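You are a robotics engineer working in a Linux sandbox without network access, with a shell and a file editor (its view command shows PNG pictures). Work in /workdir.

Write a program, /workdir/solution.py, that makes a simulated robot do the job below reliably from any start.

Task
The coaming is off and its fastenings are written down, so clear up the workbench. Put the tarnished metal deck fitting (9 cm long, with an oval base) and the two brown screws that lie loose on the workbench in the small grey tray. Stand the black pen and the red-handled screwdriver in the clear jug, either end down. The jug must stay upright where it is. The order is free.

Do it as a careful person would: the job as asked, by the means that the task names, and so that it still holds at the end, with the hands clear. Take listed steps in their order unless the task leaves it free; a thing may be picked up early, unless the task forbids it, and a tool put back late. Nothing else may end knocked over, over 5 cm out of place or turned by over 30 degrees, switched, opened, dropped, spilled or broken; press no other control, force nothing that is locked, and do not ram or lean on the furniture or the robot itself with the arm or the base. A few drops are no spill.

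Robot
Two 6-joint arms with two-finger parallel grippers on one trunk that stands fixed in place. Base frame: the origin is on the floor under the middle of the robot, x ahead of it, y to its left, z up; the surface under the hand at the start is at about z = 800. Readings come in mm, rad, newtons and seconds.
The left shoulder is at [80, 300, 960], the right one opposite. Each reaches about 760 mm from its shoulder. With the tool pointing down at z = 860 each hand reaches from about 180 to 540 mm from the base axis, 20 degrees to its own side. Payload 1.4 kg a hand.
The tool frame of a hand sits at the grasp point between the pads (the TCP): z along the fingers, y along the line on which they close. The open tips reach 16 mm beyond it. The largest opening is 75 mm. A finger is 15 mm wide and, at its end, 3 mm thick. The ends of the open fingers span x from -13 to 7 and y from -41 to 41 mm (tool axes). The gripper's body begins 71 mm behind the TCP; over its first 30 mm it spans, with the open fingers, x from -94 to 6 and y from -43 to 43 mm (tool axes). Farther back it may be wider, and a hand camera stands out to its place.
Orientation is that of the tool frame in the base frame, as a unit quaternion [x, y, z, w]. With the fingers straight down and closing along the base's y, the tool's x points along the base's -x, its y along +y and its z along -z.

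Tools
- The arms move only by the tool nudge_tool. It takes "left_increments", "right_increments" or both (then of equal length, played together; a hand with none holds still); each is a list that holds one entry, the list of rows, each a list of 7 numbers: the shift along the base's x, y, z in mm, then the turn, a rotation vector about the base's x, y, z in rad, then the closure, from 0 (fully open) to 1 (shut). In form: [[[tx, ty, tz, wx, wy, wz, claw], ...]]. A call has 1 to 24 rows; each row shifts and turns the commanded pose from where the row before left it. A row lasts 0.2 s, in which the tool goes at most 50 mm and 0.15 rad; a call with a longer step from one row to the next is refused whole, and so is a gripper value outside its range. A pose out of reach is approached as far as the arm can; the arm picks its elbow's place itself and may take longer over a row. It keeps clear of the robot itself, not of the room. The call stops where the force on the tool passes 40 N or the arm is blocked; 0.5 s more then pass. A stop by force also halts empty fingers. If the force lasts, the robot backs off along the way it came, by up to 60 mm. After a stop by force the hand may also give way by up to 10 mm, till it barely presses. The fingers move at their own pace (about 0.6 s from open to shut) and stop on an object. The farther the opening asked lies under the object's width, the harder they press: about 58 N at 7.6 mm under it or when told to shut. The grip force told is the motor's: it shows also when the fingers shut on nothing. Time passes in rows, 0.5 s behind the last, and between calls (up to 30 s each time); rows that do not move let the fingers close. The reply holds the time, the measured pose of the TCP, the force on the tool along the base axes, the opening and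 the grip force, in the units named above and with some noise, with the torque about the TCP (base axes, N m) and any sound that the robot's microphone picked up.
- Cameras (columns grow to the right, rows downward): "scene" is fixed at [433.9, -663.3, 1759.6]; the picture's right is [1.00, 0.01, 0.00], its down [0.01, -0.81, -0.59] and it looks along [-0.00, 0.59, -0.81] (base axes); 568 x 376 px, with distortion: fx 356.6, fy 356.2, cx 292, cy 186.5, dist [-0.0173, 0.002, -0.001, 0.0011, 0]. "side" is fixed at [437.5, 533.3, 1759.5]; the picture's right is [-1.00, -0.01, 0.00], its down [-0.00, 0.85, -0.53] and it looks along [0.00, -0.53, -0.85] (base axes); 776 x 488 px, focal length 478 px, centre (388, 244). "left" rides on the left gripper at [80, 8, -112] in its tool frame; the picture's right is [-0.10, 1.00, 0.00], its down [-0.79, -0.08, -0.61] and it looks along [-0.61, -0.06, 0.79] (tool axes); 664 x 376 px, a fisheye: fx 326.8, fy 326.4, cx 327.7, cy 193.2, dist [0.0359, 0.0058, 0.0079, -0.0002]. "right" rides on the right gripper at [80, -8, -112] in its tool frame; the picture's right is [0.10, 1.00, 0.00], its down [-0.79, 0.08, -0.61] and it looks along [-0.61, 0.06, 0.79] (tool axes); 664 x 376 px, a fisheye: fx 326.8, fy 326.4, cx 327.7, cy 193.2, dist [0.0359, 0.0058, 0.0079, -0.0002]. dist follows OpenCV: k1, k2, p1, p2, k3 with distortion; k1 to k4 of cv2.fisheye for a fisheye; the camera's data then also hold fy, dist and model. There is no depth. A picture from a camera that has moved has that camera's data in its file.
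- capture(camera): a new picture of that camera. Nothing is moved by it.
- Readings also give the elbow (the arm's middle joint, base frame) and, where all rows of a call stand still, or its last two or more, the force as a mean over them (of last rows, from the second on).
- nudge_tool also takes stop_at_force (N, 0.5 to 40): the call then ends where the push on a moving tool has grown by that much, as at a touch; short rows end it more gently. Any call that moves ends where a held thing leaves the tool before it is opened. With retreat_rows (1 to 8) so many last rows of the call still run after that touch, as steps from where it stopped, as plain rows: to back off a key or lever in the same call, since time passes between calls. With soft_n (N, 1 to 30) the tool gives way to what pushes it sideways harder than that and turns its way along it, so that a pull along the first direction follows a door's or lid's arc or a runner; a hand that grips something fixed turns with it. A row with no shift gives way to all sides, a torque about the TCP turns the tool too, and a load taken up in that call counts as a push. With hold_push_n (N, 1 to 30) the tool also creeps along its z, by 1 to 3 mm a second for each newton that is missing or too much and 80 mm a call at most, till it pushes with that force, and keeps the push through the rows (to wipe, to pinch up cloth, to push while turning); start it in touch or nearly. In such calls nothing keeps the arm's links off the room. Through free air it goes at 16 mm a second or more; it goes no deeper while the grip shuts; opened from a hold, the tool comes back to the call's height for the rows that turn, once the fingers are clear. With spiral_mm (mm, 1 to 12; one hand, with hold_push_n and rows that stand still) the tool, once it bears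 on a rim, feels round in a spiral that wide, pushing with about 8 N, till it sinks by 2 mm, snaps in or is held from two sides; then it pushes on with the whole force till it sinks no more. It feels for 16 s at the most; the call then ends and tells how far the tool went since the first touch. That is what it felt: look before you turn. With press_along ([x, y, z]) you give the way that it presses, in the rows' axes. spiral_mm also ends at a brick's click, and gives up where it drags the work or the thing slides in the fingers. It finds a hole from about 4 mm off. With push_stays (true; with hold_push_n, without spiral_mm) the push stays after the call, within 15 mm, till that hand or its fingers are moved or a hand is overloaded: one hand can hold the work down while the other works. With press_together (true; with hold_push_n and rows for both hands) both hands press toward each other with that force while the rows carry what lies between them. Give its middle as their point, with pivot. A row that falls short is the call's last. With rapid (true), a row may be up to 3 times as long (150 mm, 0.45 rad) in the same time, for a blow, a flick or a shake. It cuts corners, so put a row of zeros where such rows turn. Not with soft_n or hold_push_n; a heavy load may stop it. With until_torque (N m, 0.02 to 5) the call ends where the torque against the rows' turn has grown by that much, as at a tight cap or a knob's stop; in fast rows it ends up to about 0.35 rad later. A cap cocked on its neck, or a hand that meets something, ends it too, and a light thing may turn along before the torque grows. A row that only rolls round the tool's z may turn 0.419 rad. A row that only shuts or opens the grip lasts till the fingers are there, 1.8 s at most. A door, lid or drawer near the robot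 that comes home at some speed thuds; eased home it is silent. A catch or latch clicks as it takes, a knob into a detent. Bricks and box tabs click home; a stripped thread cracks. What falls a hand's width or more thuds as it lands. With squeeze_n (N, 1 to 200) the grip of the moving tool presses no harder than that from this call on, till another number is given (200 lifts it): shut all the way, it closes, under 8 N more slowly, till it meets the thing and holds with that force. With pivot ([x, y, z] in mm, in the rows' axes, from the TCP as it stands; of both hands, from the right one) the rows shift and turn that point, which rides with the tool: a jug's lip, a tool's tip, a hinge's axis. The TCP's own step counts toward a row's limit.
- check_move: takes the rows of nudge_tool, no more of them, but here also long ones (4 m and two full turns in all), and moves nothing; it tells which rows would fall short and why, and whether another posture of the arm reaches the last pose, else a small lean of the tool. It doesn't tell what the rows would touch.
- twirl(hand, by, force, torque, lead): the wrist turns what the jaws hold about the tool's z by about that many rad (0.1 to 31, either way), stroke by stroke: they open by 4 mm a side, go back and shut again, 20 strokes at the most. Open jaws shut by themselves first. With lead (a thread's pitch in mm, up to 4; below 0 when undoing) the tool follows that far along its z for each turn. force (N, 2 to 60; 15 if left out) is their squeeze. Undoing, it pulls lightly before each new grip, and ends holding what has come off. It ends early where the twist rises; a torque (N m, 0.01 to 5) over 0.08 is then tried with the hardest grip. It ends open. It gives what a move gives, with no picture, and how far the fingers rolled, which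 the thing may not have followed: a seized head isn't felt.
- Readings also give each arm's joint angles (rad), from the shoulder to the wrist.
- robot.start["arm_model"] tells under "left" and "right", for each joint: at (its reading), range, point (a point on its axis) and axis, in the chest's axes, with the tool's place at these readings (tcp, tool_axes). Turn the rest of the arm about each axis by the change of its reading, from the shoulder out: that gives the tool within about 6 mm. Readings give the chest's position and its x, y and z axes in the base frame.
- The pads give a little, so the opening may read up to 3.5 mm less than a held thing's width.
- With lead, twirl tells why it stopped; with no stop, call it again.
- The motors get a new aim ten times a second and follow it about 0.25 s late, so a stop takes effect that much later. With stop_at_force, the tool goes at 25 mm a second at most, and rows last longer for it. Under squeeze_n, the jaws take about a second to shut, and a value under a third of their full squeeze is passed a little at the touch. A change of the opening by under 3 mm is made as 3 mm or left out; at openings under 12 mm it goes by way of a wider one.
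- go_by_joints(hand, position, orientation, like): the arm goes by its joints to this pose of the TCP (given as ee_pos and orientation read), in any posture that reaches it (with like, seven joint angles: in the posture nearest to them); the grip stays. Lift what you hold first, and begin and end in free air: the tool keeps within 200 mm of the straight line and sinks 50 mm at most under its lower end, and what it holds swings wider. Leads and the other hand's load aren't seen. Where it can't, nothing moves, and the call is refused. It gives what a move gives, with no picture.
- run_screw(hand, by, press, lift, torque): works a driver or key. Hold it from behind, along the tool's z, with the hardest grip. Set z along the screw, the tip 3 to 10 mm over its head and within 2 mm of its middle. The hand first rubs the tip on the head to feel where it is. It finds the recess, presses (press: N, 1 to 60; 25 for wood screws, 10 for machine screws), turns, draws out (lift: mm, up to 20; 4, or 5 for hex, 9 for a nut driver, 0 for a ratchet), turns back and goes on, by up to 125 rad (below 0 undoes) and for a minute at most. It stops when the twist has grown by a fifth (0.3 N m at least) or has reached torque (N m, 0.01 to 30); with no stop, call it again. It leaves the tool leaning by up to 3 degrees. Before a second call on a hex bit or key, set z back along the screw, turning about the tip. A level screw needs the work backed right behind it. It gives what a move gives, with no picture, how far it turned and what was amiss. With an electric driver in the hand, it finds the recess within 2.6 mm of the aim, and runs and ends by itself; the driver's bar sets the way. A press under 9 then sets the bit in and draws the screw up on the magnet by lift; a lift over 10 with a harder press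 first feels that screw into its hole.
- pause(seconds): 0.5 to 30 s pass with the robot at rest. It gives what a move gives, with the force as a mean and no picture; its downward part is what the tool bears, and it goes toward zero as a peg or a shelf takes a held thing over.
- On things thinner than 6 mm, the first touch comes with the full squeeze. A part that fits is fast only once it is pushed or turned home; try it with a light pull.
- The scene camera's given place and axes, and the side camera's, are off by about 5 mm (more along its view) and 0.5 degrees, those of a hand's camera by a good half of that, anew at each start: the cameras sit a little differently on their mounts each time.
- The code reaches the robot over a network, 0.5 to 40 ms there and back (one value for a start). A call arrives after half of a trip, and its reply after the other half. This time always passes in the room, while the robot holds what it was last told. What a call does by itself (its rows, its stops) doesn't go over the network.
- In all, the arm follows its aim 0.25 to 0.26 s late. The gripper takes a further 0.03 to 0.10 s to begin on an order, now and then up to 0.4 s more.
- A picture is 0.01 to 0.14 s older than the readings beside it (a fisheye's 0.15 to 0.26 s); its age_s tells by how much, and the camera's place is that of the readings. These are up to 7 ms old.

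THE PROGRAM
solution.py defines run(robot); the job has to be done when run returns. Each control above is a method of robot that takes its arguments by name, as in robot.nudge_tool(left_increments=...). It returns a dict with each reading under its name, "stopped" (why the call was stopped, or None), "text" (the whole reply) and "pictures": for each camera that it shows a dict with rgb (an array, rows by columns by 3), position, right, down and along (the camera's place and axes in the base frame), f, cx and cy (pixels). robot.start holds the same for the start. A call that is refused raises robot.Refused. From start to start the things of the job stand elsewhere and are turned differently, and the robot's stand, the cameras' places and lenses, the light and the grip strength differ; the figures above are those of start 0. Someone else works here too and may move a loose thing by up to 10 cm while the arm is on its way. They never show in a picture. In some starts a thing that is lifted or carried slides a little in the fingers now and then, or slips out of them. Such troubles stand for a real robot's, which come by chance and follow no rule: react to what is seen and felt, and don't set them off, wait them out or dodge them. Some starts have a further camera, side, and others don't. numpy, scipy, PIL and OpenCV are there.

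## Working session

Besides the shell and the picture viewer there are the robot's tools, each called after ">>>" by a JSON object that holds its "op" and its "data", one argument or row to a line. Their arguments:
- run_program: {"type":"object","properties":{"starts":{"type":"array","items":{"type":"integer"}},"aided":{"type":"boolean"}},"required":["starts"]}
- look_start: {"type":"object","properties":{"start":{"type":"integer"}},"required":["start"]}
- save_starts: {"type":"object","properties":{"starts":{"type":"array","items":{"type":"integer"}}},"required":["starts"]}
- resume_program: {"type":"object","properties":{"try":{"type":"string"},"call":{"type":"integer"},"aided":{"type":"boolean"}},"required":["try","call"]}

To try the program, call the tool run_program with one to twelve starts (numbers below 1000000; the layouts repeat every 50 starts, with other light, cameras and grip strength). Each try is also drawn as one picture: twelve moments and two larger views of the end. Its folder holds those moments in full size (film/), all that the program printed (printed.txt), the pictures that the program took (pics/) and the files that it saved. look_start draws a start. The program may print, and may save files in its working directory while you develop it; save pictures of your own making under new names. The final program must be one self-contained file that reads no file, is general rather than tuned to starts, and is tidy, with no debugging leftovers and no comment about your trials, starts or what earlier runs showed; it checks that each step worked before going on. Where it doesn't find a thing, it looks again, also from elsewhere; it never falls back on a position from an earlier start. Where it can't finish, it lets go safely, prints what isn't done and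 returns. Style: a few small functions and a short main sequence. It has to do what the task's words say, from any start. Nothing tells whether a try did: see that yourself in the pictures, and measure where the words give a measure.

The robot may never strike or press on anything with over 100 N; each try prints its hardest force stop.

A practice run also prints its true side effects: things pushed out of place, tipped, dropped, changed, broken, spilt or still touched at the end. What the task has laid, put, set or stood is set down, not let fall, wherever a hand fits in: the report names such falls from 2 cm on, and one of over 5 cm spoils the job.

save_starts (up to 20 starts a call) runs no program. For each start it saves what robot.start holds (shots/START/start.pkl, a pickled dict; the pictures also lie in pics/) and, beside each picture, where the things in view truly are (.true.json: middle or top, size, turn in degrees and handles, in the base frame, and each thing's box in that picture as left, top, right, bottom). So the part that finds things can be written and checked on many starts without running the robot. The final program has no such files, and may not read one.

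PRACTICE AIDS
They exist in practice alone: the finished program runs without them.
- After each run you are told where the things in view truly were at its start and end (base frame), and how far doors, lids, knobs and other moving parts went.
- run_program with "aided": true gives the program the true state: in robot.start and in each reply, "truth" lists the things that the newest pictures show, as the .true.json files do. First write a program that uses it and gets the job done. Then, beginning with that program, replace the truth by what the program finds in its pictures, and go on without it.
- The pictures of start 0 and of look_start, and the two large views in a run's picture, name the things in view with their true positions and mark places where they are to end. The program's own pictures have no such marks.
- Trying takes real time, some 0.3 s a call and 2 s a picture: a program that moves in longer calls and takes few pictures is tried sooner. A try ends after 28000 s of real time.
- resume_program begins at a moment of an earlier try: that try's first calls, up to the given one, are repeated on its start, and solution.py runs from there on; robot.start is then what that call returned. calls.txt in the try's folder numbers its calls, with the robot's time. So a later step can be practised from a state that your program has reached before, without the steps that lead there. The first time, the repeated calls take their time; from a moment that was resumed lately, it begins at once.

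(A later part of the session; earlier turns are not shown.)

View /workdir/cache2/m108.png

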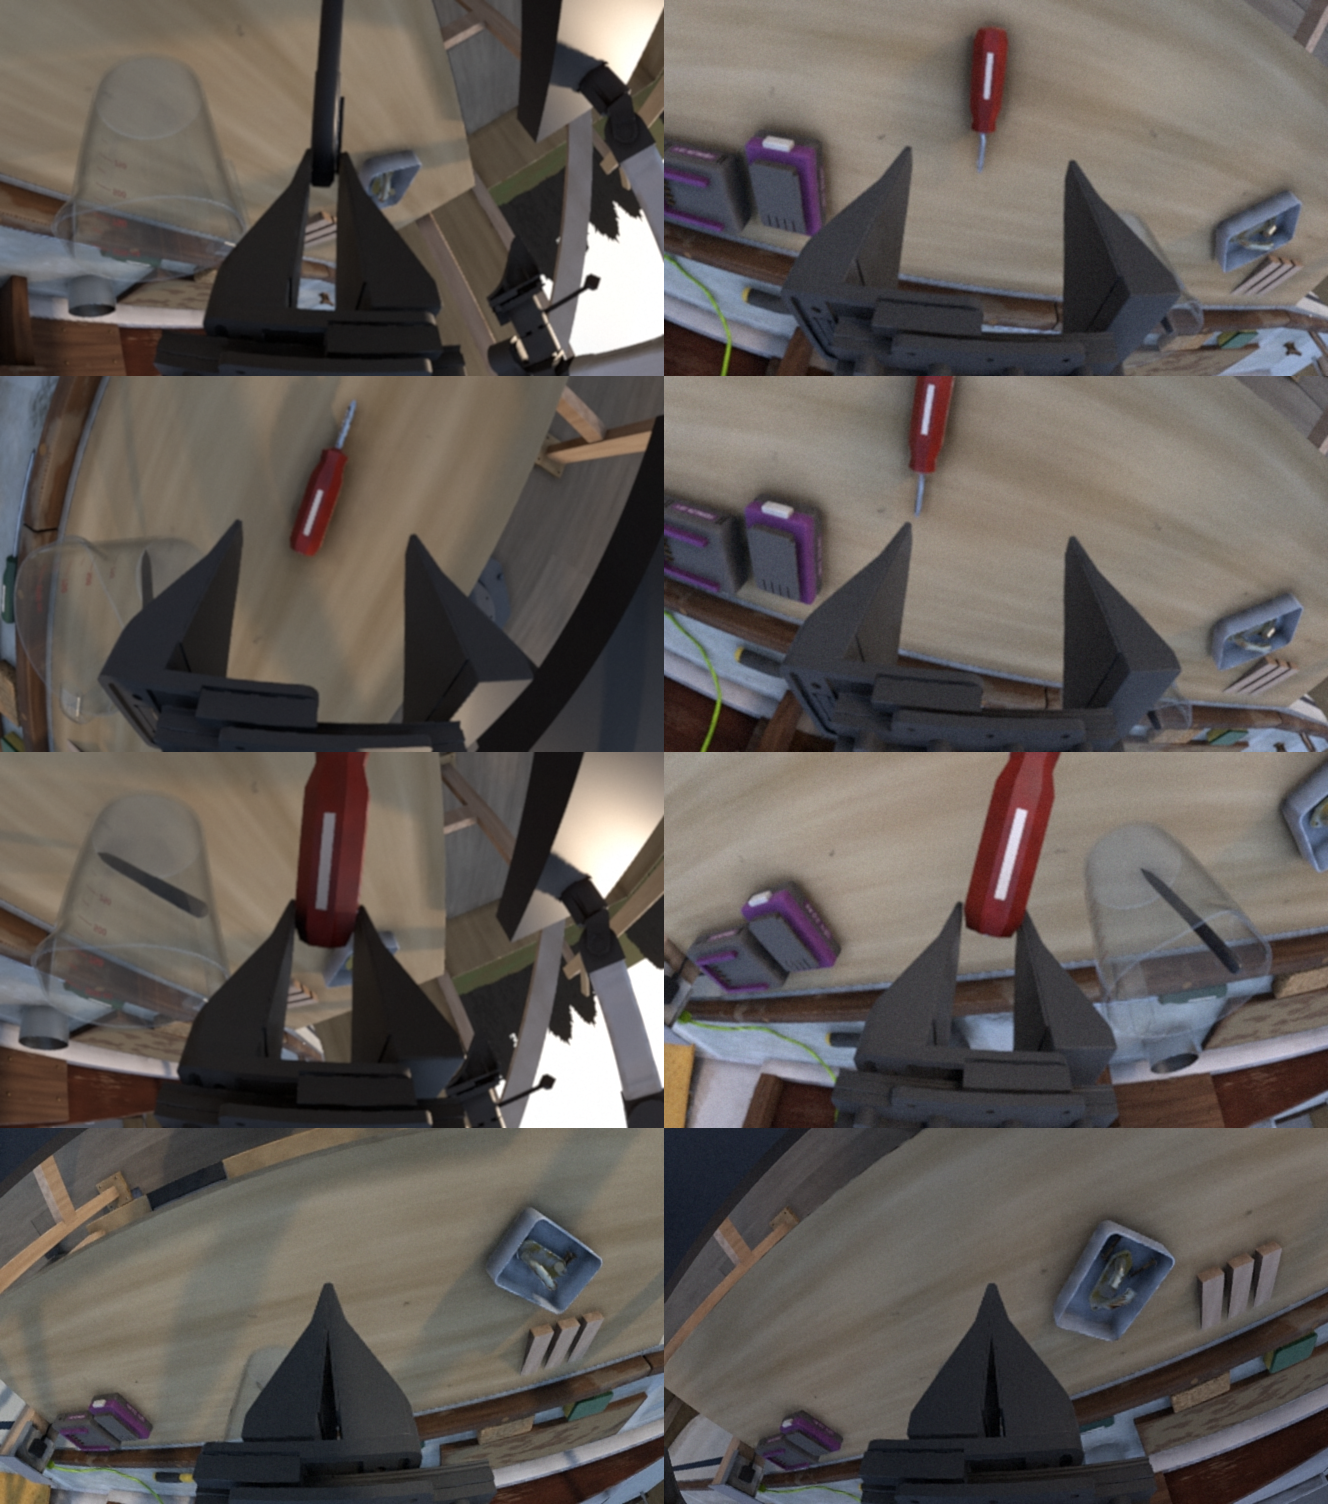

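>>> {"op": "run_program", "data": {
  "starts": [108,115,130,132,133,134,135,136,137,138,139,117],
  "aided": true
}}

```text
start 108: the program ran to its end; ended at 400 s after 228 calls; force stops 0; side effects: none; picture: runs/028_start108/film.png
truly, at the start (base frame, mm): red screwdriver middle [438.0, -203.0, 813.0], turned -84.0 degrees; measuring jug middle [539.0, -31.0, 872.0], turned 89.0 degrees; black pen middle [602.0, -178.0, 806.0], turned -157.0 degrees; old bronze screw middle [454.0, 95.0, 805.0], turned -150.0 degrees; screw tray middle [446.0, 327.0, 816.0], turned -127.0 degrees; old bronze screw middle [340.0, 257.0, 805.0], turned -122.0 degrees; fairlead middle [672.0, 146.0, 820.0], turned -78.0 degrees; battery pack middle [580.0, -390.0, 822.0], turned 180.0 degrees; wooden wedge middle [620.0, 340.0, 809.0], turned -180.0 degrees; wooden wedge middle [620.0, 386.0, 809.0], turned -180.0 degrees; wooden wedge middle [620.0, 432.0, 809.0], turned -180.0 degrees; battery charger middle [610.0, -535.0, 824.0], turned 90.0 degrees; aft toe rail middle [738.0, 293.0, 819.0], turned 90.0 degrees; forward toe rail middle [738.0, -352.0, 819.0], turned 90.0 degrees; sanding block middle [805.0, 310.0, 815.0], turned 92.0 degrees; battery charger cord middle [608.0, -657.0, 811.0]
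truly, at the end (base frame, mm): red screwdriver middle [549.0, -22.0, 868.0], turned -108.0 degrees; measuring jug middle [539.0, -31.0, 872.0], turned 89.0 degrees; black pen middle [570.0, -48.0, 867.0], turned 4.0 degrees; screw tray middle [443.0, 320.0, 816.0], turned -126.0 degrees; old bronze screw middle [466.0, 366.0, 807.0], turned 119.0 degrees; fairlead middle [444.0, 329.0, 828.0], turned 57.0 degrees; spare pack release button middle [523.0, -390.0, 825.0], slid to -0.0 (shut 0.0, open 4.0); battery pack middle [580.0, -390.0, 822.0], turned 180.0 degrees; wooden wedge middle [620.0, 432.0, 809.0], turned -180.0 degrees; wooden wedge middle [620.0, 386.0, 809.0], turned -180.0 degrees; battery charger middle [610.0, -535.0, 824.0], turned 90.0 degrees; wooden wedge middle [620.0, 340.0, 809.0], turned -180.0 degrees; battery charger plug middle [595.0, -698.0, 875.0], turned -180.0 degrees; battery charger cord middle [608.0, -657.0, 811.0]
truly, parts that move: spare pack release button slides from 0 (shut) to 4 (open) mm: -0 at the start, -0 to -0 on the way, -0 at the end

start 115: the program ran to its end; ended at 391 s after 231 calls; force stops 0; side effects: none; picture: runs/028_start115/film.png
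truly, at the start (base frame, mm): red screwdriver middle [403.0, -255.0, 813.0], turned 10.0 degrees; measuring jug middle [549.0, -64.0, 872.0], turned -5.0 degrees; black pen middle [569.0, -308.0, 806.0], turned 91.0 degrees; old bronze screw middle [366.0, -8.0, 805.0], turned -114.0 degrees; screw tray middle [462.0, 162.0, 816.0], turned 132.0 degrees; old bronze screw middle [277.0, 151.0, 805.0], turned -104.0 degrees; fairlead middle [601.0, 167.0, 820.0], turned 100.0 degrees; spare pack release button middle [473.0, -440.0, 825.0], slid to -0.0 (shut 0.0, open 4.0); wooden wedge middle [570.0, 290.0, 809.0], turned -180.0 degrees; wooden wedge middle [570.0, 336.0, 809.0], turned -180.0 degrees; wooden wedge middle [570.0, 382.0, 809.0], turned -180.0 degrees; battery pack middle [530.0, -440.0, 822.0], turned 180.0 degrees; aft toe rail middle [688.0, 243.0, 819.0], turned 90.0 degrees; forward toe rail middle [688.0, -402.0, 819.0], turned 90.0 degrees; battery charger middle [560.0, -585.0, 824.0], turned 90.0 degrees; sanding block middle [755.0, 260.0, 815.0], turned 92.0 degrees
truly, at the end (base frame, mm): red screwdriver middle [530.0, -57.0, 855.0], turned -159.0 degrees; measuring jug middle [549.0, -64.0, 872.0], turned -5.0 degrees; black pen middle [560.0, -76.0, 868.0], turned -25.0 degrees; old bronze screw middle [427.0, 186.0, 808.0], turned -56.0 degrees; screw tray middle [465.0, 165.0, 816.0], turned 132.0 degrees; old bronze screw middle [436.0, 188.0, 808.0], turned -55.0 degrees; fairlead middle [476.0, 162.0, 824.0], turned 111.0 degrees; spare pack release button middle [473.0, -440.0, 825.0], slid to -0.0 (shut 0.0, open 4.0); battery pack middle [530.0, -440.0, 822.0], turned 180.0 degrees; wooden wedge middle [570.0, 382.0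, 809.0], turned -180.0 degrees; wooden wedge middle [570.0, 336.0, 809.0], turned -180.0 degrees; battery charger middle [560.0, -585.0, 824.0], turned 90.0 degrees; wooden wedge middle [570.0, 290.0, 809.0], turned -180.0 degrees; battery charger plug middle [545.0, -748.0, 875.0], turned -180.0 degrees; battery charger cord middle [558.0, -707.0, 811.0]; forward toe rail middle [688.0, -402.0, 819.0], turned 90.0 degrees
truly, parts that move: spare pack release button slides from 0 (shut) to 4 (open) mm: -0 at the start, -0 to -0 on the way, -0 at the end

start 130: the program ran to its end; ended at 440 s after 256 calls; force stops 0; side effects: none; picture: runs/028_start130/film.png
truly, at the start (base frame, mm): red screwdriver middle [413.0, -343.0, 813.0], turned -148.0 degrees; measuring jug middle [645.0, -150.0, 872.0], turned 0.0 degrees; black pen middle [611.0, -380.0, 806.0], turned 51.0 degrees; old bronze screw middle [650.0, 87.0, 805.0], turned 139.0 degrees; screw tray middle [517.0, 233.0, 816.0], turned -160.0 degrees; old bronze screw middle [492.0, 95.0, 805.0], turned 78.0 degrees; fairlead middle [564.0, 39.0, 820.0], turned -90.0 degrees; spare pack release button middle [573.0, -490.0, 825.0], slid to -0.0 (shut 0.0, open 4.0); wooden wedge middle [670.0, 286.0, 809.0], turned -180.0 degrees; wooden wedge middle [670.0, 332.0, 809.0], turned -180.0 degrees; wooden wedge middle [670.0, 240.0, 809.0], turned -180.0 degrees; battery pack middle [630.0, -490.0, 822.0], turned 180.0 degrees; aft toe rail middle [788.0, 193.0, 819.0], turned 90.0 degrees; forward toe rail middle [788.0, -452.0, 819.0], turned 90.0 degrees; battery charger middle [660.0, -635.0, 824.0], turned 90.0 degrees
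truly, at the end (base frame, mm): red screwdriver middle [648.0, -135.0, 868.0], turned -133.0 degrees; measuring jug middle [644.0, -150.0, 872.0], turned 0.0 degrees; black pen middle [659.0, -162.0, 868.0], turned -26.0 degrees; old bronze screw middle [533.0, 267.0, 811.0], turned 178.0 degrees; screw tray middle [515.0, 231.0, 816.0], turned -161.0 degrees; old bronze screw middle [545.0, 265.0, 807.0], turned 116.0 degrees; fairlead middle [512.0, 237.0, 824.0], turned -2.0 degrees; spare pack release button middle [573.0, -490.0, 825.0], slid to -0.0 (shut 0.0, open 4.0); battery pack middle [630.0, -490.0, 822.0], turned 180.0 degrees; wooden wedge middle [670.0, 332.0, 809.0], turned -180.0 degrees; wooden wedge middle [670.0, 286.0, 809.0], turned -180.0 degrees
truly, parts that move: spare pack release button slides from 0 (shut) to 4 (open) mm: -0 at the start, -0 to -0 on the way, -0 at the end

start 132: the program ran to its end; ended at 402 s after 225 calls; force stops 0; side effects: none; picture: runs/028_start132/film.png
truly, at the start (base frame, mm): red screwdriver middle [337.0, -195.0, 813.0], turned -146.0 degrees; measuring jug middle [610.0, -174.0, 872.0], turned -71.0 degrees; black pen middle [467.0, -115.0, 806.0], turned 102.0 degrees; old bronze screw middle [383.0, 204.0, 805.0], turned -78.0 degrees; screw tray middle [545.0, 257.0, 816.0], turned -176.0 degrees; old bronze screw middle [308.0, 221.0, 805.0], turned 72.0 degrees; fairlead middle [593.0, 112.0, 820.0], turned -51.0 degrees; spare pack release button middle [523.0, -390.0, 825.0], slid to -0.0 (shut 0.0, open 4.0); battery pack middle [580.0, -390.0, 822.0], turned 180.0 degrees; wooden wedge middle [620.0, 340.0, 809.0], turned -180.0 degrees; wooden wedge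 middle [620.0, 386.0, 809.0], turned -180.0 degrees; wooden wedge middle [620.0, 432.0, 809.0], turned -180.0 degrees; battery charger middle [610.0, -535.0, 824.0], turned 90.0 degrees; aft toe rail middle [738.0, 293.0, 819.0], turned 90.0 degrees; forward toe rail middle [738.0, -352.0, 819.0], turned 90.0 degrees; sanding block middle [805.0, 310.0, 815.0], turned 92.0 degrees
truly, at the end (base frame, mm): red screwdriver middle [617.0, -140.0, 868.0], turned -120.0 degrees; measuring jug middle [610.0, -174.0, 872.0], turned -71.0 degrees; black pen middle [630.0, -172.0, 867.0], turned -21.0 degrees; old bronze screw middle [576.0, 272.0, 807.0], turned -73.0 degrees; screw tray middle [548.0, 253.0, 816.0], turned -176.0 degrees; old bronze screw middle [593.0, 269.0, 807.0], turned -95.0 degrees; fairlead middle [539.0, 247.0, 824.0], turned -10.0 degrees; spare pack release button middle [523.0, -390.0, 825.0], slid to -0.0 (shut 0.0, open 4.0); battery pack middle [580.0, -390.0, 822.0], turned 180.0 degrees; wooden wedge middle [620.0, 432.0, 809.0], turned -180.0 degrees; wooden wedge middle [620.0, 386.0, 809.0], turned -180.0 degrees; battery charger middle [610.0, -535.0, 824.0], turned 90.0 degrees; wooden wedge middle [620.0, 340.0, 809.0], turned -180.0 degrees; battery charger plug middle [595.0, -698.0, 875.0], turned -180.0 degrees; battery charger cord middle [608.0, -657.0, 811.0]
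truly, parts that move: spare pack release button slides from 0 (shut) to 4 (open) mm: -0 at the start, -0 to -0 on the way, -0 at the end; sheet winch turns from 0 (shut) to 360 (open) degrees: 0 at the start, 0 to 0 on the way, 0 at the end
the screw isn't in the fingers

start 133: the program ran to its end; ended at 387 s after 229 calls; force stops 0; side effects: none; picture: runs/028_start133/film.png
truly, at the start (base frame, mm): red screwdriver middle [378.0, -311.0, 813.0], turned -106.0 degrees; measuring jug middle [519.0, -32.0, 872.0], turned -86.0 degrees; black pen middle [566.0, -220.0, 806.0], turned 25.0 degrees; old bronze screw middle [302.0, 154.0, 805.0], turned -21.0 degrees; screw tray middle [480.0, 260.0, 816.0], turned 90.0 degrees; old bronze screw middle [374.0, 177.0, 805.0], turned -132.0 degrees; fairlead middle [594.0, 276.0, 820.0], turned 132.0 degrees; spare pack release button middle [473.0, -340.0, 825.0], slid to -0.0 (shut 0.0, open 4.0); battery pack middle [530.0, -340.0, 822.0], turned 180.0 degrees; wooden wedge middle [570.0, 390.0, 809.0], turned -180.0 degrees; wooden wedge middle [570.0, 436.0, 809.0], turned -180.0 degrees; wooden wedge middle [570.0, 482.0, 809.0], turned -180.0 degrees; battery charger middle [560.0, -485.0, 824.0], turned 90.0 degrees; forward toe rail middle [688.0, -302.0, 819.0], turned 90.0 degrees; aft toe rail middle [688.0, 343.0, 819.0], turned 90.0 degrees; battery charger cord middle [558.0, -607.0, 811.0]
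truly, at the end (base frame, mm): red screwdriver middle [524.0, 6.0, 867.0], turned -112.0 degrees; measuring jug middle [519.0, -31.0, 872.0], turned -86.0 degrees; black pen middle [543.0, -27.0, 866.0], turned -14.0 degrees; old bronze screw middle [462.0, 308.0, 807.0], turned 10.0 degrees; screw tray middle [480.0, 255.0, 816.0], turned 90.0 degrees; old bronze screw middle [465.0, 289.0, 808.0], turned 175.0 degrees; fairlead middle [483.0, 241.0, 824.0], turned 123.0 degrees; spare pack release button middle [473.0, -340.0, 825.0], slid to -0.0 (shut 0.0, open 4.0); battery pack middle [530.0, -340.0, 822.0], turned 180.0 degrees; wooden wedge middle [570.0, 436.0, 809.0], turned -180.0 degrees; battery charger middle [560.0, -485.0, 824.0], turned 90.0 degrees; wooden wedge middle [570.0, 482.0, 809.0], turned -180.0 degrees; wooden wedge middle [570.0, 390.0, 809.0], turned -180.0 degrees; battery charger plug middle [545.0, -648.0, 875.0], turned -180.0 degrees; battery charger cord middle [558.0, -607.0, 811.0]
truly, parts that move: spare pack release button slides from 0 (shut) to 4 (open) mm: -0 at the start, -0 to -0 on the way, -0 at the end

start 134: the program ran to its end; ended at 389 s after 230 calls; force stops 0; side effects: none; picture: runs/028_start134/film.png
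truly, at the start (base frame, mm): red screwdriver middle [362.0, -103.0, 813.0], turned 129.0 degrees; measuring jug middle [595.0, -100.0, 872.0], turned 0.0 degrees; black pen middle [625.0, -315.0, 806.0], turned -143.0 degrees; old bronze screw middle [396.0, 28.0, 805.0], turned 121.0 degrees; screw tray middle [468.0, 247.0, 816.0], turned 60.0 degrees; old bronze screw middle [404.0, 139.0, 805.0], turned 145.0 degrees; fairlead middle [652.0, 148.0, 820.0], turned 36.0 degrees; spare pack release button middle [523.0, -440.0, 825.0], slid to -0.0 (shut 0.0, open 4.0); wooden wedge middle [620.0, 290.0, 809.0], turned -180.0 degrees; wooden wedge middle [620.0, 336.0, 809.0], turned -180.0 degrees; wooden wedge middle [620.0, 382.0, 809.0], turned -180.0 degrees; battery pack middle [580.0, -440.0, 822.0], turned 180.0 degrees; aft toe rail middle [738.0, 243.0, 819.0], turned 90.0 degrees; battery charger middle [610.0, -585.0, 824.0], turned 90.0 degrees; forward toe rail middle [738.0, -402.0, 819.0], turned 90.0 degrees; sanding block middle [805.0, 260.0, 815.0], turned 92.0 degrees
truly, at the end (base frame, mm): red screwdriver middle [606.0, -105.0, 868.0], turned 159.0 degrees; measuring jug middle [595.0, -100.0, 872.0], turned 0.0 degrees; black pen middle [576.0, -93.0, 848.0], turned -173.0 degrees; screw tray middle [466.0, 240.0, 816.0], turned 60.0 degrees; old bronze screw middle [485.0, 296.0, 807.0], turned 157.0 degrees; fairlead middle [464.0, 244.0, 827.0], turned 70.0 degrees; spare pack release button middle [523.0, -440.0, 825.0], slid to -0.0 (shut 0.0, open 4.0); battery pack middle [580.0, -440.0, 822.0], turned 180.0 degrees; wooden wedge middle [620.0, 382.0, 809.0], turned -180.0 degrees; wooden wedge middle [620.0, 336.0, 809.0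], turned -180.0 degrees; battery charger middle [610.0, -585.0, 824.0], turned 90.0 degrees; wooden wedge middle [620.0, 290.0, 809.0], turned -180.0 degrees; battery charger plug middle [595.0, -748.0, 875.0], turned -180.0 degrees
truly, parts that move: spare pack release button slides from 0 (shut) to 4 (open) mm: -0 at the start, -0 to -0 on the way, -0 at the end

start 135: the program ran to its end; ended at 396 s after 231 calls; force stops 0; side effects: none; picture: runs/028_start135/film.png
truly, at the start (base frame, mm): red screwdriver middle [362.0, -340.0, 813.0], turned -172.0 degrees; measuring jug middle [595.0, -50.0, 872.0], turned 0.0 degrees; black pen middle [631.0, -215.0, 806.0], turned -152.0 degrees; old bronze screw middle [422.0, 2.0, 805.0], turned -61.0 degrees; screw tray middle [474.0, 329.0, 816.0], turned 165.0 degrees; old bronze screw middle [406.0, 45.0, 805.0], turned 165.0 degrees; fairlead middle [624.0, 247.0, 820.0], turned 136.0 degrees; spare pack release button middle [523.0, -390.0, 825.0], slid to -0.0 (shut 0.0, open 4.0); battery pack middle [580.0, -390.0, 822.0], turned 180.0 degrees; wooden wedge middle [620.0, 340.0, 809.0], turned -180.0 degrees; wooden wedge middle [620.0, 386.0, 809.0], turned -180.0 degrees; wooden wedge middle [620.0, 432.0, 809.0], turned -180.0 degrees; battery charger middle [610.0, -535.0, 824.0], turned 90.0 degrees; aft toe rail middle [738.0, 293.0, 819.0], turned 90.0 degrees; forward toe rail middle [738.0, -352.0, 819.0], turned 90.0 degrees; sanding block middle [805.0, 310.0, 815.0], turned 92.0 degrees
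truly, at the end (base frame, mm): red screwdriver middle [591.0, -24.0, 869.0], turned -108.0 degrees; measuring jug middle [596.0, -49.0, 872.0], turned 0.0 degrees; black pen middle [611.0, -59.0, 868.0], turned -29.0 degrees; old bronze screw middle [446.0, 319.0, 808.0], turned 84.0 degrees; screw tray middle [478.0, 327.0, 816.0], turned 166.0 degrees; old bronze screw middle [441.0, 314.0, 811.0], turned 164.0 degrees; fairlead middle [496.0, 324.0, 824.0], turned 138.0 degrees; spare pack release button middle [523.0, -390.0, 825.0], slid to -0.0 (shut 0.0, open 4.0); battery pack middle [580.0, -390.0, 822.0], turned 180.0 degrees; wooden wedge middle [620.0, 432.0, 809.0], turned -180.0 degrees; wooden wedge middle [620.0, 386.0, 809.0], turned -180.0 degrees; battery charger middle [610.0, -535.0, 824.0], turned 90.0 degrees; wooden wedge middle [620.0, 340.0, 809.0], turned -180.0 degrees; battery charger plug middle [595.0, -698.0, 875.0], turned -180.0 degrees; battery charger cord middle [608.0, -657.0, 811.0]
truly, parts that move: spare pack release button slides from 0 (shut) to 4 (open) mm: -0 at the start, -0 to -0 on the way, -0 at the end

start 136: the program ran to its end; ended at 405 s after 231 calls; force stops 0; side effects: none; picture: runs/028_start136/film.png
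truly, at the start (base frame, mm): red screwdriver middle [414.0, -189.0, 813.0], turned -116.0 degrees; measuring jug middle [545.0, 0.0, 872.0], turned 0.0 degrees; black pen middle [571.0, -194.0, 806.0], turned 132.0 degrees; old bronze screw middle [389.0, 46.0, 805.0], turned 12.0 degrees; screw tray middle [411.0, 279.0, 816.0], turned 159.0 degrees; old bronze screw middle [457.0, 163.0, 805.0], turned 121.0 degrees; fairlead middle [622.0, 164.0, 820.0], turned 61.0 degrees; spare pack release button middle [473.0, -340.0, 825.0], slid to -0.0 (shut 0.0, open 4.0); battery pack middle [530.0, -340.0, 822.0], turned 180.0 degrees; wooden wedge middle [570.0, 390.0, 809.0], turned -180.0 degrees; wooden wedge middle [570.0, 436.0, 809.0], turned -180.0 degrees; wooden wedge middle [570.0, 482.0, 809.0], turned -180.0 degrees; battery charger middle [560.0, -485.0, 824.0], turned 90.0 degrees; forward toe rail middle [688.0, -302.0, 819.0], turned 90.0 degrees; aft toe rail middle [688.0, 343.0, 819.0], turned 90.0 degrees; battery charger cord middle [558.0, -607.0, 811.0]
truly, at the end (base frame, mm): red screwdriver middle [537.0, -27.0, 869.0], turned 92.0 degrees; measuring jug middle [545.0, 0.0, 872.0], turned 0.0 degrees; black pen middle [561.0, -2.0, 868.0], turned -2.0 degrees; old bronze screw middle [370.0, 268.0, 807.0], turned -41.0 degrees; screw tray middle [414.0, 282.0, 816.0], turned 159.0 degrees; old bronze screw middle [384.0, 290.0, 807.0], turned 152.0 degrees; fairlead middle [434.0, 281.0, 826.0], turned -20.0 degrees; spare pack release button middle [473.0, -340.0, 825.0], slid to -0.0 (shut 0.0, open 4.0); battery pack middle [530.0, -340.0, 822.0], turned 180.0 degrees; battery charger middle [560.0, -485.0, 824.0], turned 90.0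 degrees; wooden wedge middle [570.0, 436.0, 809.0], turned -180.0 degrees; wooden wedge middle [570.0, 482.0, 809.0], turned -180.0 degrees; wooden wedge middle [570.0, 390.0, 809.0], turned -180.0 degrees; battery charger plug middle [545.0, -648.0, 875.0], turned -180.0 degrees; battery charger cord middle [558.0, -607.0, 811.0]
truly, parts that move: spare pack release button slides from 0 (shut) to 4 (open) mm: -0 at the start, -0 to -0 on the way, -0 at the end

start 137: the program ran to its end; ended at 458 s after 257 calls; force stops 0; side effects: none; picture: runs/028_start137/film.png
truly, at the start (base frame, mm): red screwdriver middle [423.0, -231.0, 813.0], turned -71.0 degrees; measuring jug middle [451.0, -39.0, 872.0], turned 9.0 degrees; black pen middle [543.0, -244.0, 806.0], turned -44.0 degrees; old bronze screw middle [363.0, 72.0, 805.0], turned 147.0 degrees; screw tray middle [332.0, 184.0, 816.0], turned -97.0 degrees; old bronze screw middle [290.0, 324.0, 805.0], turned -15.0 degrees; fairlead middle [522.0, 152.0, 820.0], turned 112.0 degrees; spare pack release button middle [423.0, -390.0, 825.0], slid to -0.0 (shut 0.0, open 4.0); wooden wedge middle [520.0, 340.0, 809.0], turned -180.0 degrees; battery pack middle [480.0, -390.0, 822.0], turned 180.0 degrees; wooden wedge middle [520.0, 386.0, 809.0], turned -180.0 degrees; wooden wedge middle [520.0, 432.0, 809.0], turned -180.0 degrees; aft toe rail middle [638.0, 293.0, 819.0], turned 90.0 degrees; forward toe rail middle [638.0, -352.0, 819.0], turned 90.0 degrees; battery charger middle [510.0, -535.0, 824.0], turned 90.0 degrees; sanding block middle [705.0, 310.0, 815.0], turned 92.0 degrees
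truly, at the end (base frame, mm): red screwdriver middle [461.0, -49.0, 868.0], turned -180.0 degrees; measuring jug middle [452.0, -39.0, 872.0], turned 9.0 degrees; black pen middle [442.0, -14.0, 867.0], turned 77.0 degrees; old bronze screw middle [330.0, 227.0, 808.0], turned -137.0 degrees; screw tray middle [334.0, 184.0, 816.0], turned -97.0 degrees; old bronze screw middle [320.0, 204.0, 808.0], turned 26.0 degrees; fairlead middle [331.0, 177.0, 824.0], turned -127.0 degrees; spare pack release button middle [423.0, -390.0, 825.0], slid to -0.0 (shut 0.0, open 4.0); battery pack middle [480.0, -390.0, 822.0], turned 180.0 degrees; wooden wedge middle [520.0, 432.0, 809.0], turned -180.0 degrees; wooden wedge middle [520.0, 386.0, 809.0], turned -180.0 degrees; battery charger middle [510.0, -535.0, 824.0], turned 90.0 degrees; wooden wedge middle [520.0, 340.0, 809.0], turned -180.0 degrees; battery charger plug middle [495.0, -698.0, 875.0], turned -180.0 degrees; battery charger cord middle [508.0, -657.0, 811.0]; forward toe rail middle [638.0, -352.0, 819.0], turned 90.0 degrees
truly, parts that move: spare pack release button slides from 0 (shut) to 4 (open) mm: -0 at the start, -0 to -0 on the way, -0 at the end

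start 138: the program ran to its end; ended at 428 s after 247 calls; force stops 0; side effects: none; picture: runs/028_start138/film.png
truly, at the start (base frame, mm): red screwdriver middle [396.0, -193.0, 813.0], turned 115.0 degrees; measuring jug middle [545.0, -50.0, 872.0], turned 0.0 degrees; black pen middle [543.0, -203.0, 806.0], turned -150.0 degrees; old bronze screw middle [411.0, 111.0, 805.0], turned -66.0 degrees; screw tray middle [523.0, 231.0, 816.0], turned 101.0 degrees; old bronze screw middle [389.0, 276.0, 805.0], turned 45.0 degrees; fairlead middle [616.0, 81.0, 820.0], turned 141.0 degrees; spare pack release button middle [473.0, -390.0, 825.0], slid to -0.0 (shut 0.0, open 4.0); battery pack middle [530.0, -390.0, 822.0], turned 180.0 degrees; wooden wedge middle [570.0, 340.0, 809.0], turned -180.0 degrees; wooden wedge middle [570.0, 386.0, 809.0], turned -180.0 degrees; wooden wedge middle [570.0, 432.0, 809.0], turned -180.0 degrees; battery charger middle [560.0, -535.0, 824.0], turned 90.0 degrees; aft toe rail middle [688.0, 293.0, 819.0], turned 90.0 degrees; forward toe rail middle [688.0, -352.0, 819.0], turned 90.0 degrees; sanding block middle [755.0, 310.0, 815.0], turned 92.0 degrees
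truly, at the end (base frame, mm): red screwdriver middle [543.0, -27.0, 868.0], turned -101.0 degrees; measuring jug middle [545.0, -50.0, 872.0], turned 0.0 degrees; black pen middle [555.0, -60.0, 867.0], turned -20.0 degrees; old bronze screw middle [505.0, 252.0, 811.0], turned 70.0 degrees; screw tray middle [523.0, 231.0, 816.0], turned 101.0 degrees; old bronze screw middle [508.0, 259.0, 808.0], turned 100.0 degrees; fairlead middle [530.0, 218.0, 826.0], turned 100.0 degrees; spare pack release button middle [473.0, -390.0, 825.0], slid to -0.0 (shut 0.0, open 4.0); battery pack middle [530.0, -390.0, 822.0], turned 180.0 degrees; wooden wedge middle [570.0, 432.0, 809.0], turned -180.0 degrees; wooden wedge middle [570.0, 386.0, 809.0], turned -180.0 degrees; battery charger middle [560.0, -535.0, 824.0], turned 90.0 degrees; wooden wedge middle [570.0, 340.0, 809.0], turned -180.0 degrees; battery charger plug middle [545.0, -698.0, 875.0], turned -180.0 degrees; battery charger cord middle [558.0, -657.0, 811.0]
truly, parts that move: spare pack release button slides from 0 (shut) to 4 (open) mm: -0 at the start, -0 to -0 on the way, -0 at the end
the screw isn't in the fingers

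start 139: the program ran to its end; ended at 436 s after 253 calls; force stops 0; side effects: none; picture: runs/028_start139/film.png
truly, at the start (base frame, mm): red screwdriver middle [384.0, -315.0, 813.0], turned -157.0 degrees; measuring jug middle [595.0, 0.0, 872.0], turned 0.0 degrees; black pen middle [549.0, -196.0, 806.0], turned -80.0 degrees; old bronze screw middle [347.0, 157.0, 805.0], turned -38.0 degrees; screw tray middle [496.0, 247.0, 816.0], turned -97.0 degrees; old bronze screw middle [404.0, 324.0, 805.0], turned 94.0 degrees; fairlead middle [644.0, 204.0, 820.0], turned 174.0 degrees; spare pack release button middle [523.0, -340.0, 825.0], slid to -0.0 (shut 0.0, open 4.0); battery pack middle [580.0, -340.0, 822.0], turned 180.0 degrees; wooden wedge middle [620.0, 390.0, 809.0], turned -180.0 degrees; wooden wedge middle [620.0, 436.0, 809.0], turned -180.0 degrees; wooden wedge middle [620.0, 482.0, 809.0], turned -180.0 degrees; battery charger middle [610.0, -485.0, 824.0], turned 90.0 degrees; forward toe rail middle [738.0, -302.0, 819.0], turned 90.0 degrees; aft toe rail middle [738.0, 343.0, 819.0], turned 90.0 degrees; battery charger cord middle [608.0, -607.0, 811.0]
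truly, at the end (base frame, mm): red screwdriver middle [590.0, -21.0, 868.0], turned 132.0 degrees; measuring jug middle [595.0, 0.0, 872.0], turned 0.0 degrees; black pen middle [608.0, 10.0, 867.0], turned 35.0 degrees; old bronze screw middle [485.0, 281.0, 809.0], turned -6.0 degrees; screw tray middle [498.0, 245.0, 816.0], turned -98.0 degrees; old bronze screw middle [487.0, 272.0, 808.0], turned -7.0 degrees; fairlead middle [498.0, 231.0, 824.0], turned 113.0 degrees; spare pack release button middle [523.0, -340.0, 825.0], slid to -0.0 (shut 0.0, open 4.0); battery pack middle [580.0, -340.0, 822.0], turned 180.0 degrees; battery charger middle [610.0, -485.0, 824.0], turned 90.0 degrees; wooden wedge middle [620.0, 436.0, 809.0], turned -180.0 degrees; wooden wedge middle [620.0, 482.0, 809.0], turned -180.0 degrees; wooden wedge middle [620.0, 390.0, 809.0], turned -180.0 degrees; battery charger plug middle [595.0, -648.0, 875.0], turned -180.0 degrees; battery charger cord middle [608.0, -607.0, 811.0]
truly, parts that move: spare pack release button slides from 0 (shut) to 4 (open) mm: -0 at the start, -0 to -0 on the way, -0 at the end

start 117: the program ran to its end; ended at 349 s after 204 calls; force stops 0; side effects: none; picture: runs/028_start117/film.png
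truly, at the start (base frame, mm): red screwdriver middle [365.0, -174.0, 813.0], turned 164.0 degrees; measuring jug middle [595.0, -50.0, 872.0], turned 0.0 degrees; black pen middle [518.0, -257.0, 806.0], turned -133.0 degrees; old bronze screw middle [543.0, 111.0, 805.0], turned 119.0 degrees; screw tray middle [476.0, 279.0, 816.0], turned 0.0 degrees; old bronze screw middle [300.0, 116.0, 805.0], turned -30.0 degrees; fairlead middle [651.0, 104.0, 820.0], turned 43.0 degrees; spare pack release button middle [523.0, -390.0, 825.0], slid to -0.0 (shut 0.0, open 4.0); battery pack middle [580.0, -390.0, 822.0], turned 180.0 degrees; wooden wedge middle [620.0, 340.0, 809.0], turned -180.0 degrees; wooden wedge middle [620.0, 386.0, 809.0], turned -180.0 degrees; wooden wedge middle [620.0, 432.0, 809.0], turned -180.0 degrees; battery charger middle [610.0, -535.0, 824.0], turned 90.0 degrees; aft toe rail middle [738.0, 293.0, 819.0], turned 90.0 degrees; forward toe rail middle [738.0, -352.0, 819.0], turned 90.0 degrees; sanding block middle [805.0, 310.0, 815.0], turned 92.0 degrees
truly, at the end (base frame, mm): red screwdriver middle [606.0, -52.0, 868.0], turned 178.0 degrees; measuring jug middle [595.0, -50.0, 872.0], turned 0.0 degrees; black pen middle [593.0, -20.0, 868.0], turned 77.0 degrees; old bronze screw middle [515.0, 296.0, 808.0], turned 179.0 degrees; screw tray middle [476.0, 275.0, 816.0], turned 0.0 degrees; old bronze screw middle [521.0, 286.0, 810.0], turned -120.0 degrees; fairlead middle [488.0, 260.0, 827.0], turned -12.0 degrees; spare pack release button middle [523.0, -390.0, 825.0], slid to -0.0 (shut 0.0, open 4.0); battery pack middle [580.0, -390.0, 822.0], turned 180.0 degrees; wooden wedge middle [620.0, 432.0, 809.0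], turned -180.0 degrees; wooden wedge middle [620.0, 386.0, 809.0], turned -180.0 degrees; battery charger middle [610.0, -535.0, 824.0], turned 90.0 degrees; wooden wedge middle [620.0, 340.0, 809.0], turned -180.0 degrees; battery charger plug middle [595.0, -698.0, 875.0], turned -180.0 degrees; battery charger cord middle [608.0, -657.0, 811.0]
truly, parts that move: spare pack release button slides from 0 (shut) to 4 (open) mm: -0 at the start, -0 to -0 on the way, -0 at the end
```

```bash
cd /workdir && cat jg.sh; sh jg.sh 028_start115 028_start134 028_start108
```

```text
for d in "$@"; do echo == $d; grep -E "InJug|hover|sag [1-9]|landed (pen|screwd).*z 8[4-9]|after \[\(|MOVED meas|held v[0-9]+ (pen|screwd)|TROUBLE|STOPPED" runs/$d/events.txt | grep -v plan_pick | cut -c1-140 | sed 's/true centre in planned frame//'; done
== 028_start115
 232.7 plan_put InJug (557,-75,927|h-23 t64 l-0) 3.0 clear 10
 239.3   held v21 pen w 10.5  [ 1. -1.  1.]
 239.3 plan_put InJug (558,-74,927|h-22 t64 l0) 3.0 clear 10
 244.9   hover est-plan -2 true foot over rim 46.0 true-est [-1.  1. -1.]
 253.5   landed pen true-est [-2.  1.  1.] z 869.0 tilt 83
 258.5   after [('ck pen', 81, 868.0)]
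 299.3   after [('ck pen', 81, 868.0)]
 326.2 plan_put InJug (544,-41,930|h64 t59 l-0) 7.2 clear 10
 331.4   held v24 screwdriver w 26.5  [ 4. -5.  1.]
 331.4 plan_put InJug (543,-41,930|h67 t59 l0) 7.0 clear 10
 336.6   hover est-plan -2 true foot over rim 43.0 true-est [-7.  2. -3.]
 345.2   landed screwdriver true-est [-7. -2. -3.] z 869.0 tilt 81
 350.3   after [('driver', 59, 855.0), ('ck pen', 81, 868.0)]
== 028_start134
 273.8 plan_put InJug (591,-77,930|h54 t57 l-2) 2.7 clear 12
 279.4   held v22 pen w 12.6  [2. 1. 1.]
 279.4 plan_put InJug (593,-77,930|h54 t57 l-2) 2.9 clear 12
 285.0   hover est-plan 2 true foot over rim 51.0 true-est [-2. -0. -0.]
 294.0   landed pen true-est [-2. -3.  0.] z 869.0 tilt 79
 298.6   after [('ck pen', 74, 867.0)]
 325.0 plan_put InJug (605,-105,930|h-11 t58 l1) 8.2 clear 11
 331.0   held v24 screwdriver w 25.3  [1. 0. 1.]
 331.0 plan_put InJug (606,-106,930|h-11 t58 l1) 8.2 clear 10
 336.5   hover est-plan -11 true foot over rim 38.0 true-est [-2.  0.  0.]
 345.3   landed screwdriver true-est [-3.  1.  1.] z 870.0 tilt 81
 349.9   after [('driver', 76, 868.0), ('ck pen', 122, 848.0)]
== 028_start108
 282.4 plan_put InJug (561,-56,930|h-15 t58 l1) 1.6 clear 13
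 289.1   held v22 pen w 12.5  [-0.  1. -0.]
 289.1 plan_put InJug (563,-55,930|h-13 t58 l1) 1.5 clear 13
 294.9   hover est-plan -2 true foot over rim 45.0 true-est [-2.  1. -2.]
 304.2   landed pen true-est [-2.  1. -1.] z 869.0 tilt 79
 309.3   after [('ck pen', 74, 867.0)]
 336.1 plan_put InJug (549,-24,931|h69 t59 l0) 5.7 clear 11
 342.1   held v24 screwdriver w 25.7  [ 4. -0. -4.]
 342.1 plan_put InJug (548,-24,931|h69 t59 l0) 5.9 clear 11
 347.5   hover est-plan -5 true foot over rim 39.0 true-est [-2.  4. -4.]
 355.0   landed screwdriver true-est [-1.  0. -4.] z 870.0 tilt 81
 359.7   after [('driver', 76, 868.0), ('ck pen', 74, 867.0)]
```

```bash
cd /workdir && for d in runs/024_* runs/026_* runs/028_*; do n=$(basename $d); echo $n $(grep -E "after \[\(" $d/events.txt | tail -n 3 | sed 's/.*after//' | tr -d "'" ) ; done | cut -c1-170
```

```text
024_start51 [(ck pen, 73, 867.0)] [(ck pen, 73, 867.0)] [(driver, 76, 869.0), (ck pen, 72, 867.0)]
024_start54 [(ck pen, 81, 868.0)] [(ck pen, 81, 868.0)] [(driver, 80, 870.0), (ck pen, 83, 868.0)]
024_start61 [(ck pen, 88, 864.0)] [(ck pen, 88, 864.0)] [(driver, 76, 868.0), (ck pen, 126, 850.0)]
024_start66 [(ck pen, 75, 868.0)] [(driver, 78, 869.0), (ck pen, 75, 868.0)] [(driver, 78, 869.0), (ck pen, 75, 868.0)]
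024_start70 [(ck pen, 82, 867.0)] [(driver, 74, 868.0), (ck pen, 82, 867.0)] [(driver, 74, 868.0), (ck pen, 82, 867.0)]
024_start71 [(ck pen, 131, 850.0)] [(driver, 81, 869.0), (ck pen, 131, 850.0)]
024_start76 [(ck pen, 73, 867.0)] [(driver, 74, 866.0), (ck pen, 73, 867.0)]
024_start78 [(ck pen, 77, 867.0)] [(driver, 79, 867.0), (ck pen, 78, 867.0)]
024_start80 [(ck pen, 83, 868.0)] [(ck pen, 83, 868.0)] [(driver, 78, 869.0), (ck pen, 83, 868.0)]
024_start82 [(driver, 74, 868.0)] [(driver, 74, 868.0)] [(driver, 74, 868.0), (ck pen, 107, 866.0)]
024_start84 [(ck pen, 77, 867.0)] [(driver, 77, 869.0), (ck pen, 77, 867.0)]
024_start89 [(ck pen, 74, 868.0)] [(ck pen, 74, 868.0)] [(driver, 81, 869.0), (ck pen, 74, 868.0)]
026_start100 [(ck pen, 73, 866.0)] [(driver, 77, 869.0), (ck pen, 73, 866.0)]
026_start104 [(ck pen, 75, 868.0)] [(ck pen, 75, 868.0)] [(driver, 75, 868.0), (ck pen, 76, 867.0)]
026_start105 [(ck pen, 75, 868.0)] [(ck pen, 75, 868.0)] [(driver, 76, 868.0), (ck pen, 75, 868.0)]
026_start109 [(ck pen, 72, 867.0)] [(ck pen, 72, 867.0)] [(driver, 77, 868.0), (ck pen, 72, 867.0)]
026_start110 [(ck pen, 73, 867.0)] [(driver, 75, 868.0), (ck pen, 73, 867.0)]
026_start111 [(ck pen, 76, 868.0)] [(ck pen, 76, 868.0)] [(driver, 78, 869.0), (ck pen, 76, 868.0)]
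026_start120 [(ck pen, 74, 867.0)] [(ck pen, 74, 867.0)] [(driver, 75, 868.0), (ck pen, 74, 867.0)]
026_start121 [(ck pen, 72, 867.0)] [(driver, 80, 869.0), (ck pen, 73, 867.0)]
026_start129 [(ck pen, 74, 866.0)] [(ck pen, 74, 866.0)] [(driver, 78, 869.0), (ck pen, 75, 867.0)]
026_start131 [(ck pen, 71, 867.0)] [(ck pen, 71, 867.0)] [(driver, 75, 868.0), (ck pen, 71, 867.0)]
028_start108 [(ck pen, 74, 867.0)] [(driver, 76, 868.0), (ck pen, 74, 867.0)]
028_start115 [(ck pen, 81, 868.0)] [(ck pen, 81, 868.0)] [(driver, 59, 855.0), (ck pen, 81, 868.0)]
028_start117 [(ck pen, 74, 868.0)] [(driver, 75, 868.0), (ck pen, 75, 868.0)]
028_start130 [(ck pen, 74, 868.0)] [(ck pen, 74, 868.0)] [(driver, 74, 868.0), (ck pen, 75, 868.0)]
028_start132 [(ck pen, 71, 867.0)] [(driver, 73, 868.0), (ck pen, 71, 867.0)]
028_start133 [(ck pen, 71, 866.0)] [(driver, 73, 867.0), (ck pen, 71, 866.0)]
028_start134 [(ck pen, 74, 867.0)] [(driver, 76, 868.0), (ck pen, 122, 848.0)]
028_start135 [(ck pen, 74, 868.0)] [(driver, 76, 869.0), (ck pen, 75, 868.0)]
028_start136 [(ck pen, 74, 868.0)] [(ck pen, 74, 868.0)] [(driver, 78, 869.0), (ck pen, 74, 868.0)]
028_start137 [(ck pen, 71, 867.0)] [(ck pen, 71, 867.0)] [(driver, 75, 868.0), (ck pen, 71, 867.0)]
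028_start138 [(ck pen, 81, 867.0)] [(driver, 76, 868.0), (ck pen, 81, 867.0)]
028_start139 [(ck pen, 74, 867.0)] [(ck pen, 74, 867.0)] [(driver, 74, 868.0), (ck pen, 75, 867.0)]
```

```bash
cd /workdir && python3 ev.py 028_start132 028_start138 2>/dev/null | cut -c1-170 | head -90
```

```text
== 028_start132
 103.8 TROUBLE pick the screw isn't in the fingers
 196.5 plan_put InTray (573,274,820|h-77 t9 l24) 6.9 clear 16
 205.2   touch high 5.4 miss [ 6.6 -0. ] [ 0.  -1.7 -0. ] Fz 3.9 w 3.7
 235.8   LAG [-11.   2. -37.] [ 1.  4. -0.]
 255.4    MOVED screw tray [548. 253. 816.] by 5
 401.0 end cpu 130
== 028_start138
  93.3 TROUBLE pick the screw isn't in the fingers
 191.0 find fitting v20 1.08 (611,88|155) off(-5,7,14) z820 reg 0.4deg 2.2mm
 211.1   LAG [ -8.   8. -35.] [2. 3. 0.]
 427.4 find tray v27 0.58 (522,230|100) off(-1,-1,-1) z816 
 427.4 end cpu 136
```

```bash
cd /workdir && grep -h "held v.*\(pen\|screwdriver\)" runs/024_*/events.txt runs/026_*/events.txt runs/028_*/events.txt | sed 's/true centre in planned frame//' | awk '{print $4,$6,$7,$8,$9,$10,$11}' | sort | column -c 200 | head -60; ls t6*.py t5*.py t4*.py; cat t64.py
```

```text
t4.py
t40.py
t41.py
t42.py
t43.py
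t44.py
t45.py
t46.py
t47.py
t48.py
t49.py
t5.py
t50.py
t51.py
t52.py
t53.py
t54.py
t55.py
t56.py
t57.py
t58.py
t59.py
t6.py
t60.py
t61.py
t62.py
t63.py
t64.py
t65.py
t66.py
t67.py
exec(open('t22.py').read().split("if __name__")[0])
for s in map(int,sys.argv[1:]):
    job=mkjob(s);out=[]
    for th in job.loose[3:]:
        sur=job.surroundings(th);arm=job.nearest_arm(th.goal);spot=job.destination(th,arm)
        if th.kind=='pen': ahead=spot.avoid
        g=picking(arm,sur[0],th,th.pose,12-th.length/2,1,-.42,0,0,50)[1]
        f=partial(putting,arm,*sur,th,g,spot);v,c=search(lambda *v:f(*v)[1],InJug.bounds);P=f(*v)[0]
        th.pose=P@np.linalg.inv(g);th.done=True
        out.append('%4.0f b%4.0f r%.0f s%.2f sp%4.0f t%s cl%.0f sl%.2f'%(c,np.degrees(v[0]-ahead),v[1],v[2],np.degrees(v[3]),tf(P).split(' t')[1][:-1],sur[0].clearance(hand_balls(P,arm.joints(P),th.width+10)),min(slack(arm.joints(P)),slack(arm.joints(above(P,158,62))))))
    print(s,arm.hand[0],th.goal.pose[:2,3].round(),round(np.degrees(heading(th.goal.pose))),' | '.join(out))bash: column: command not found
```

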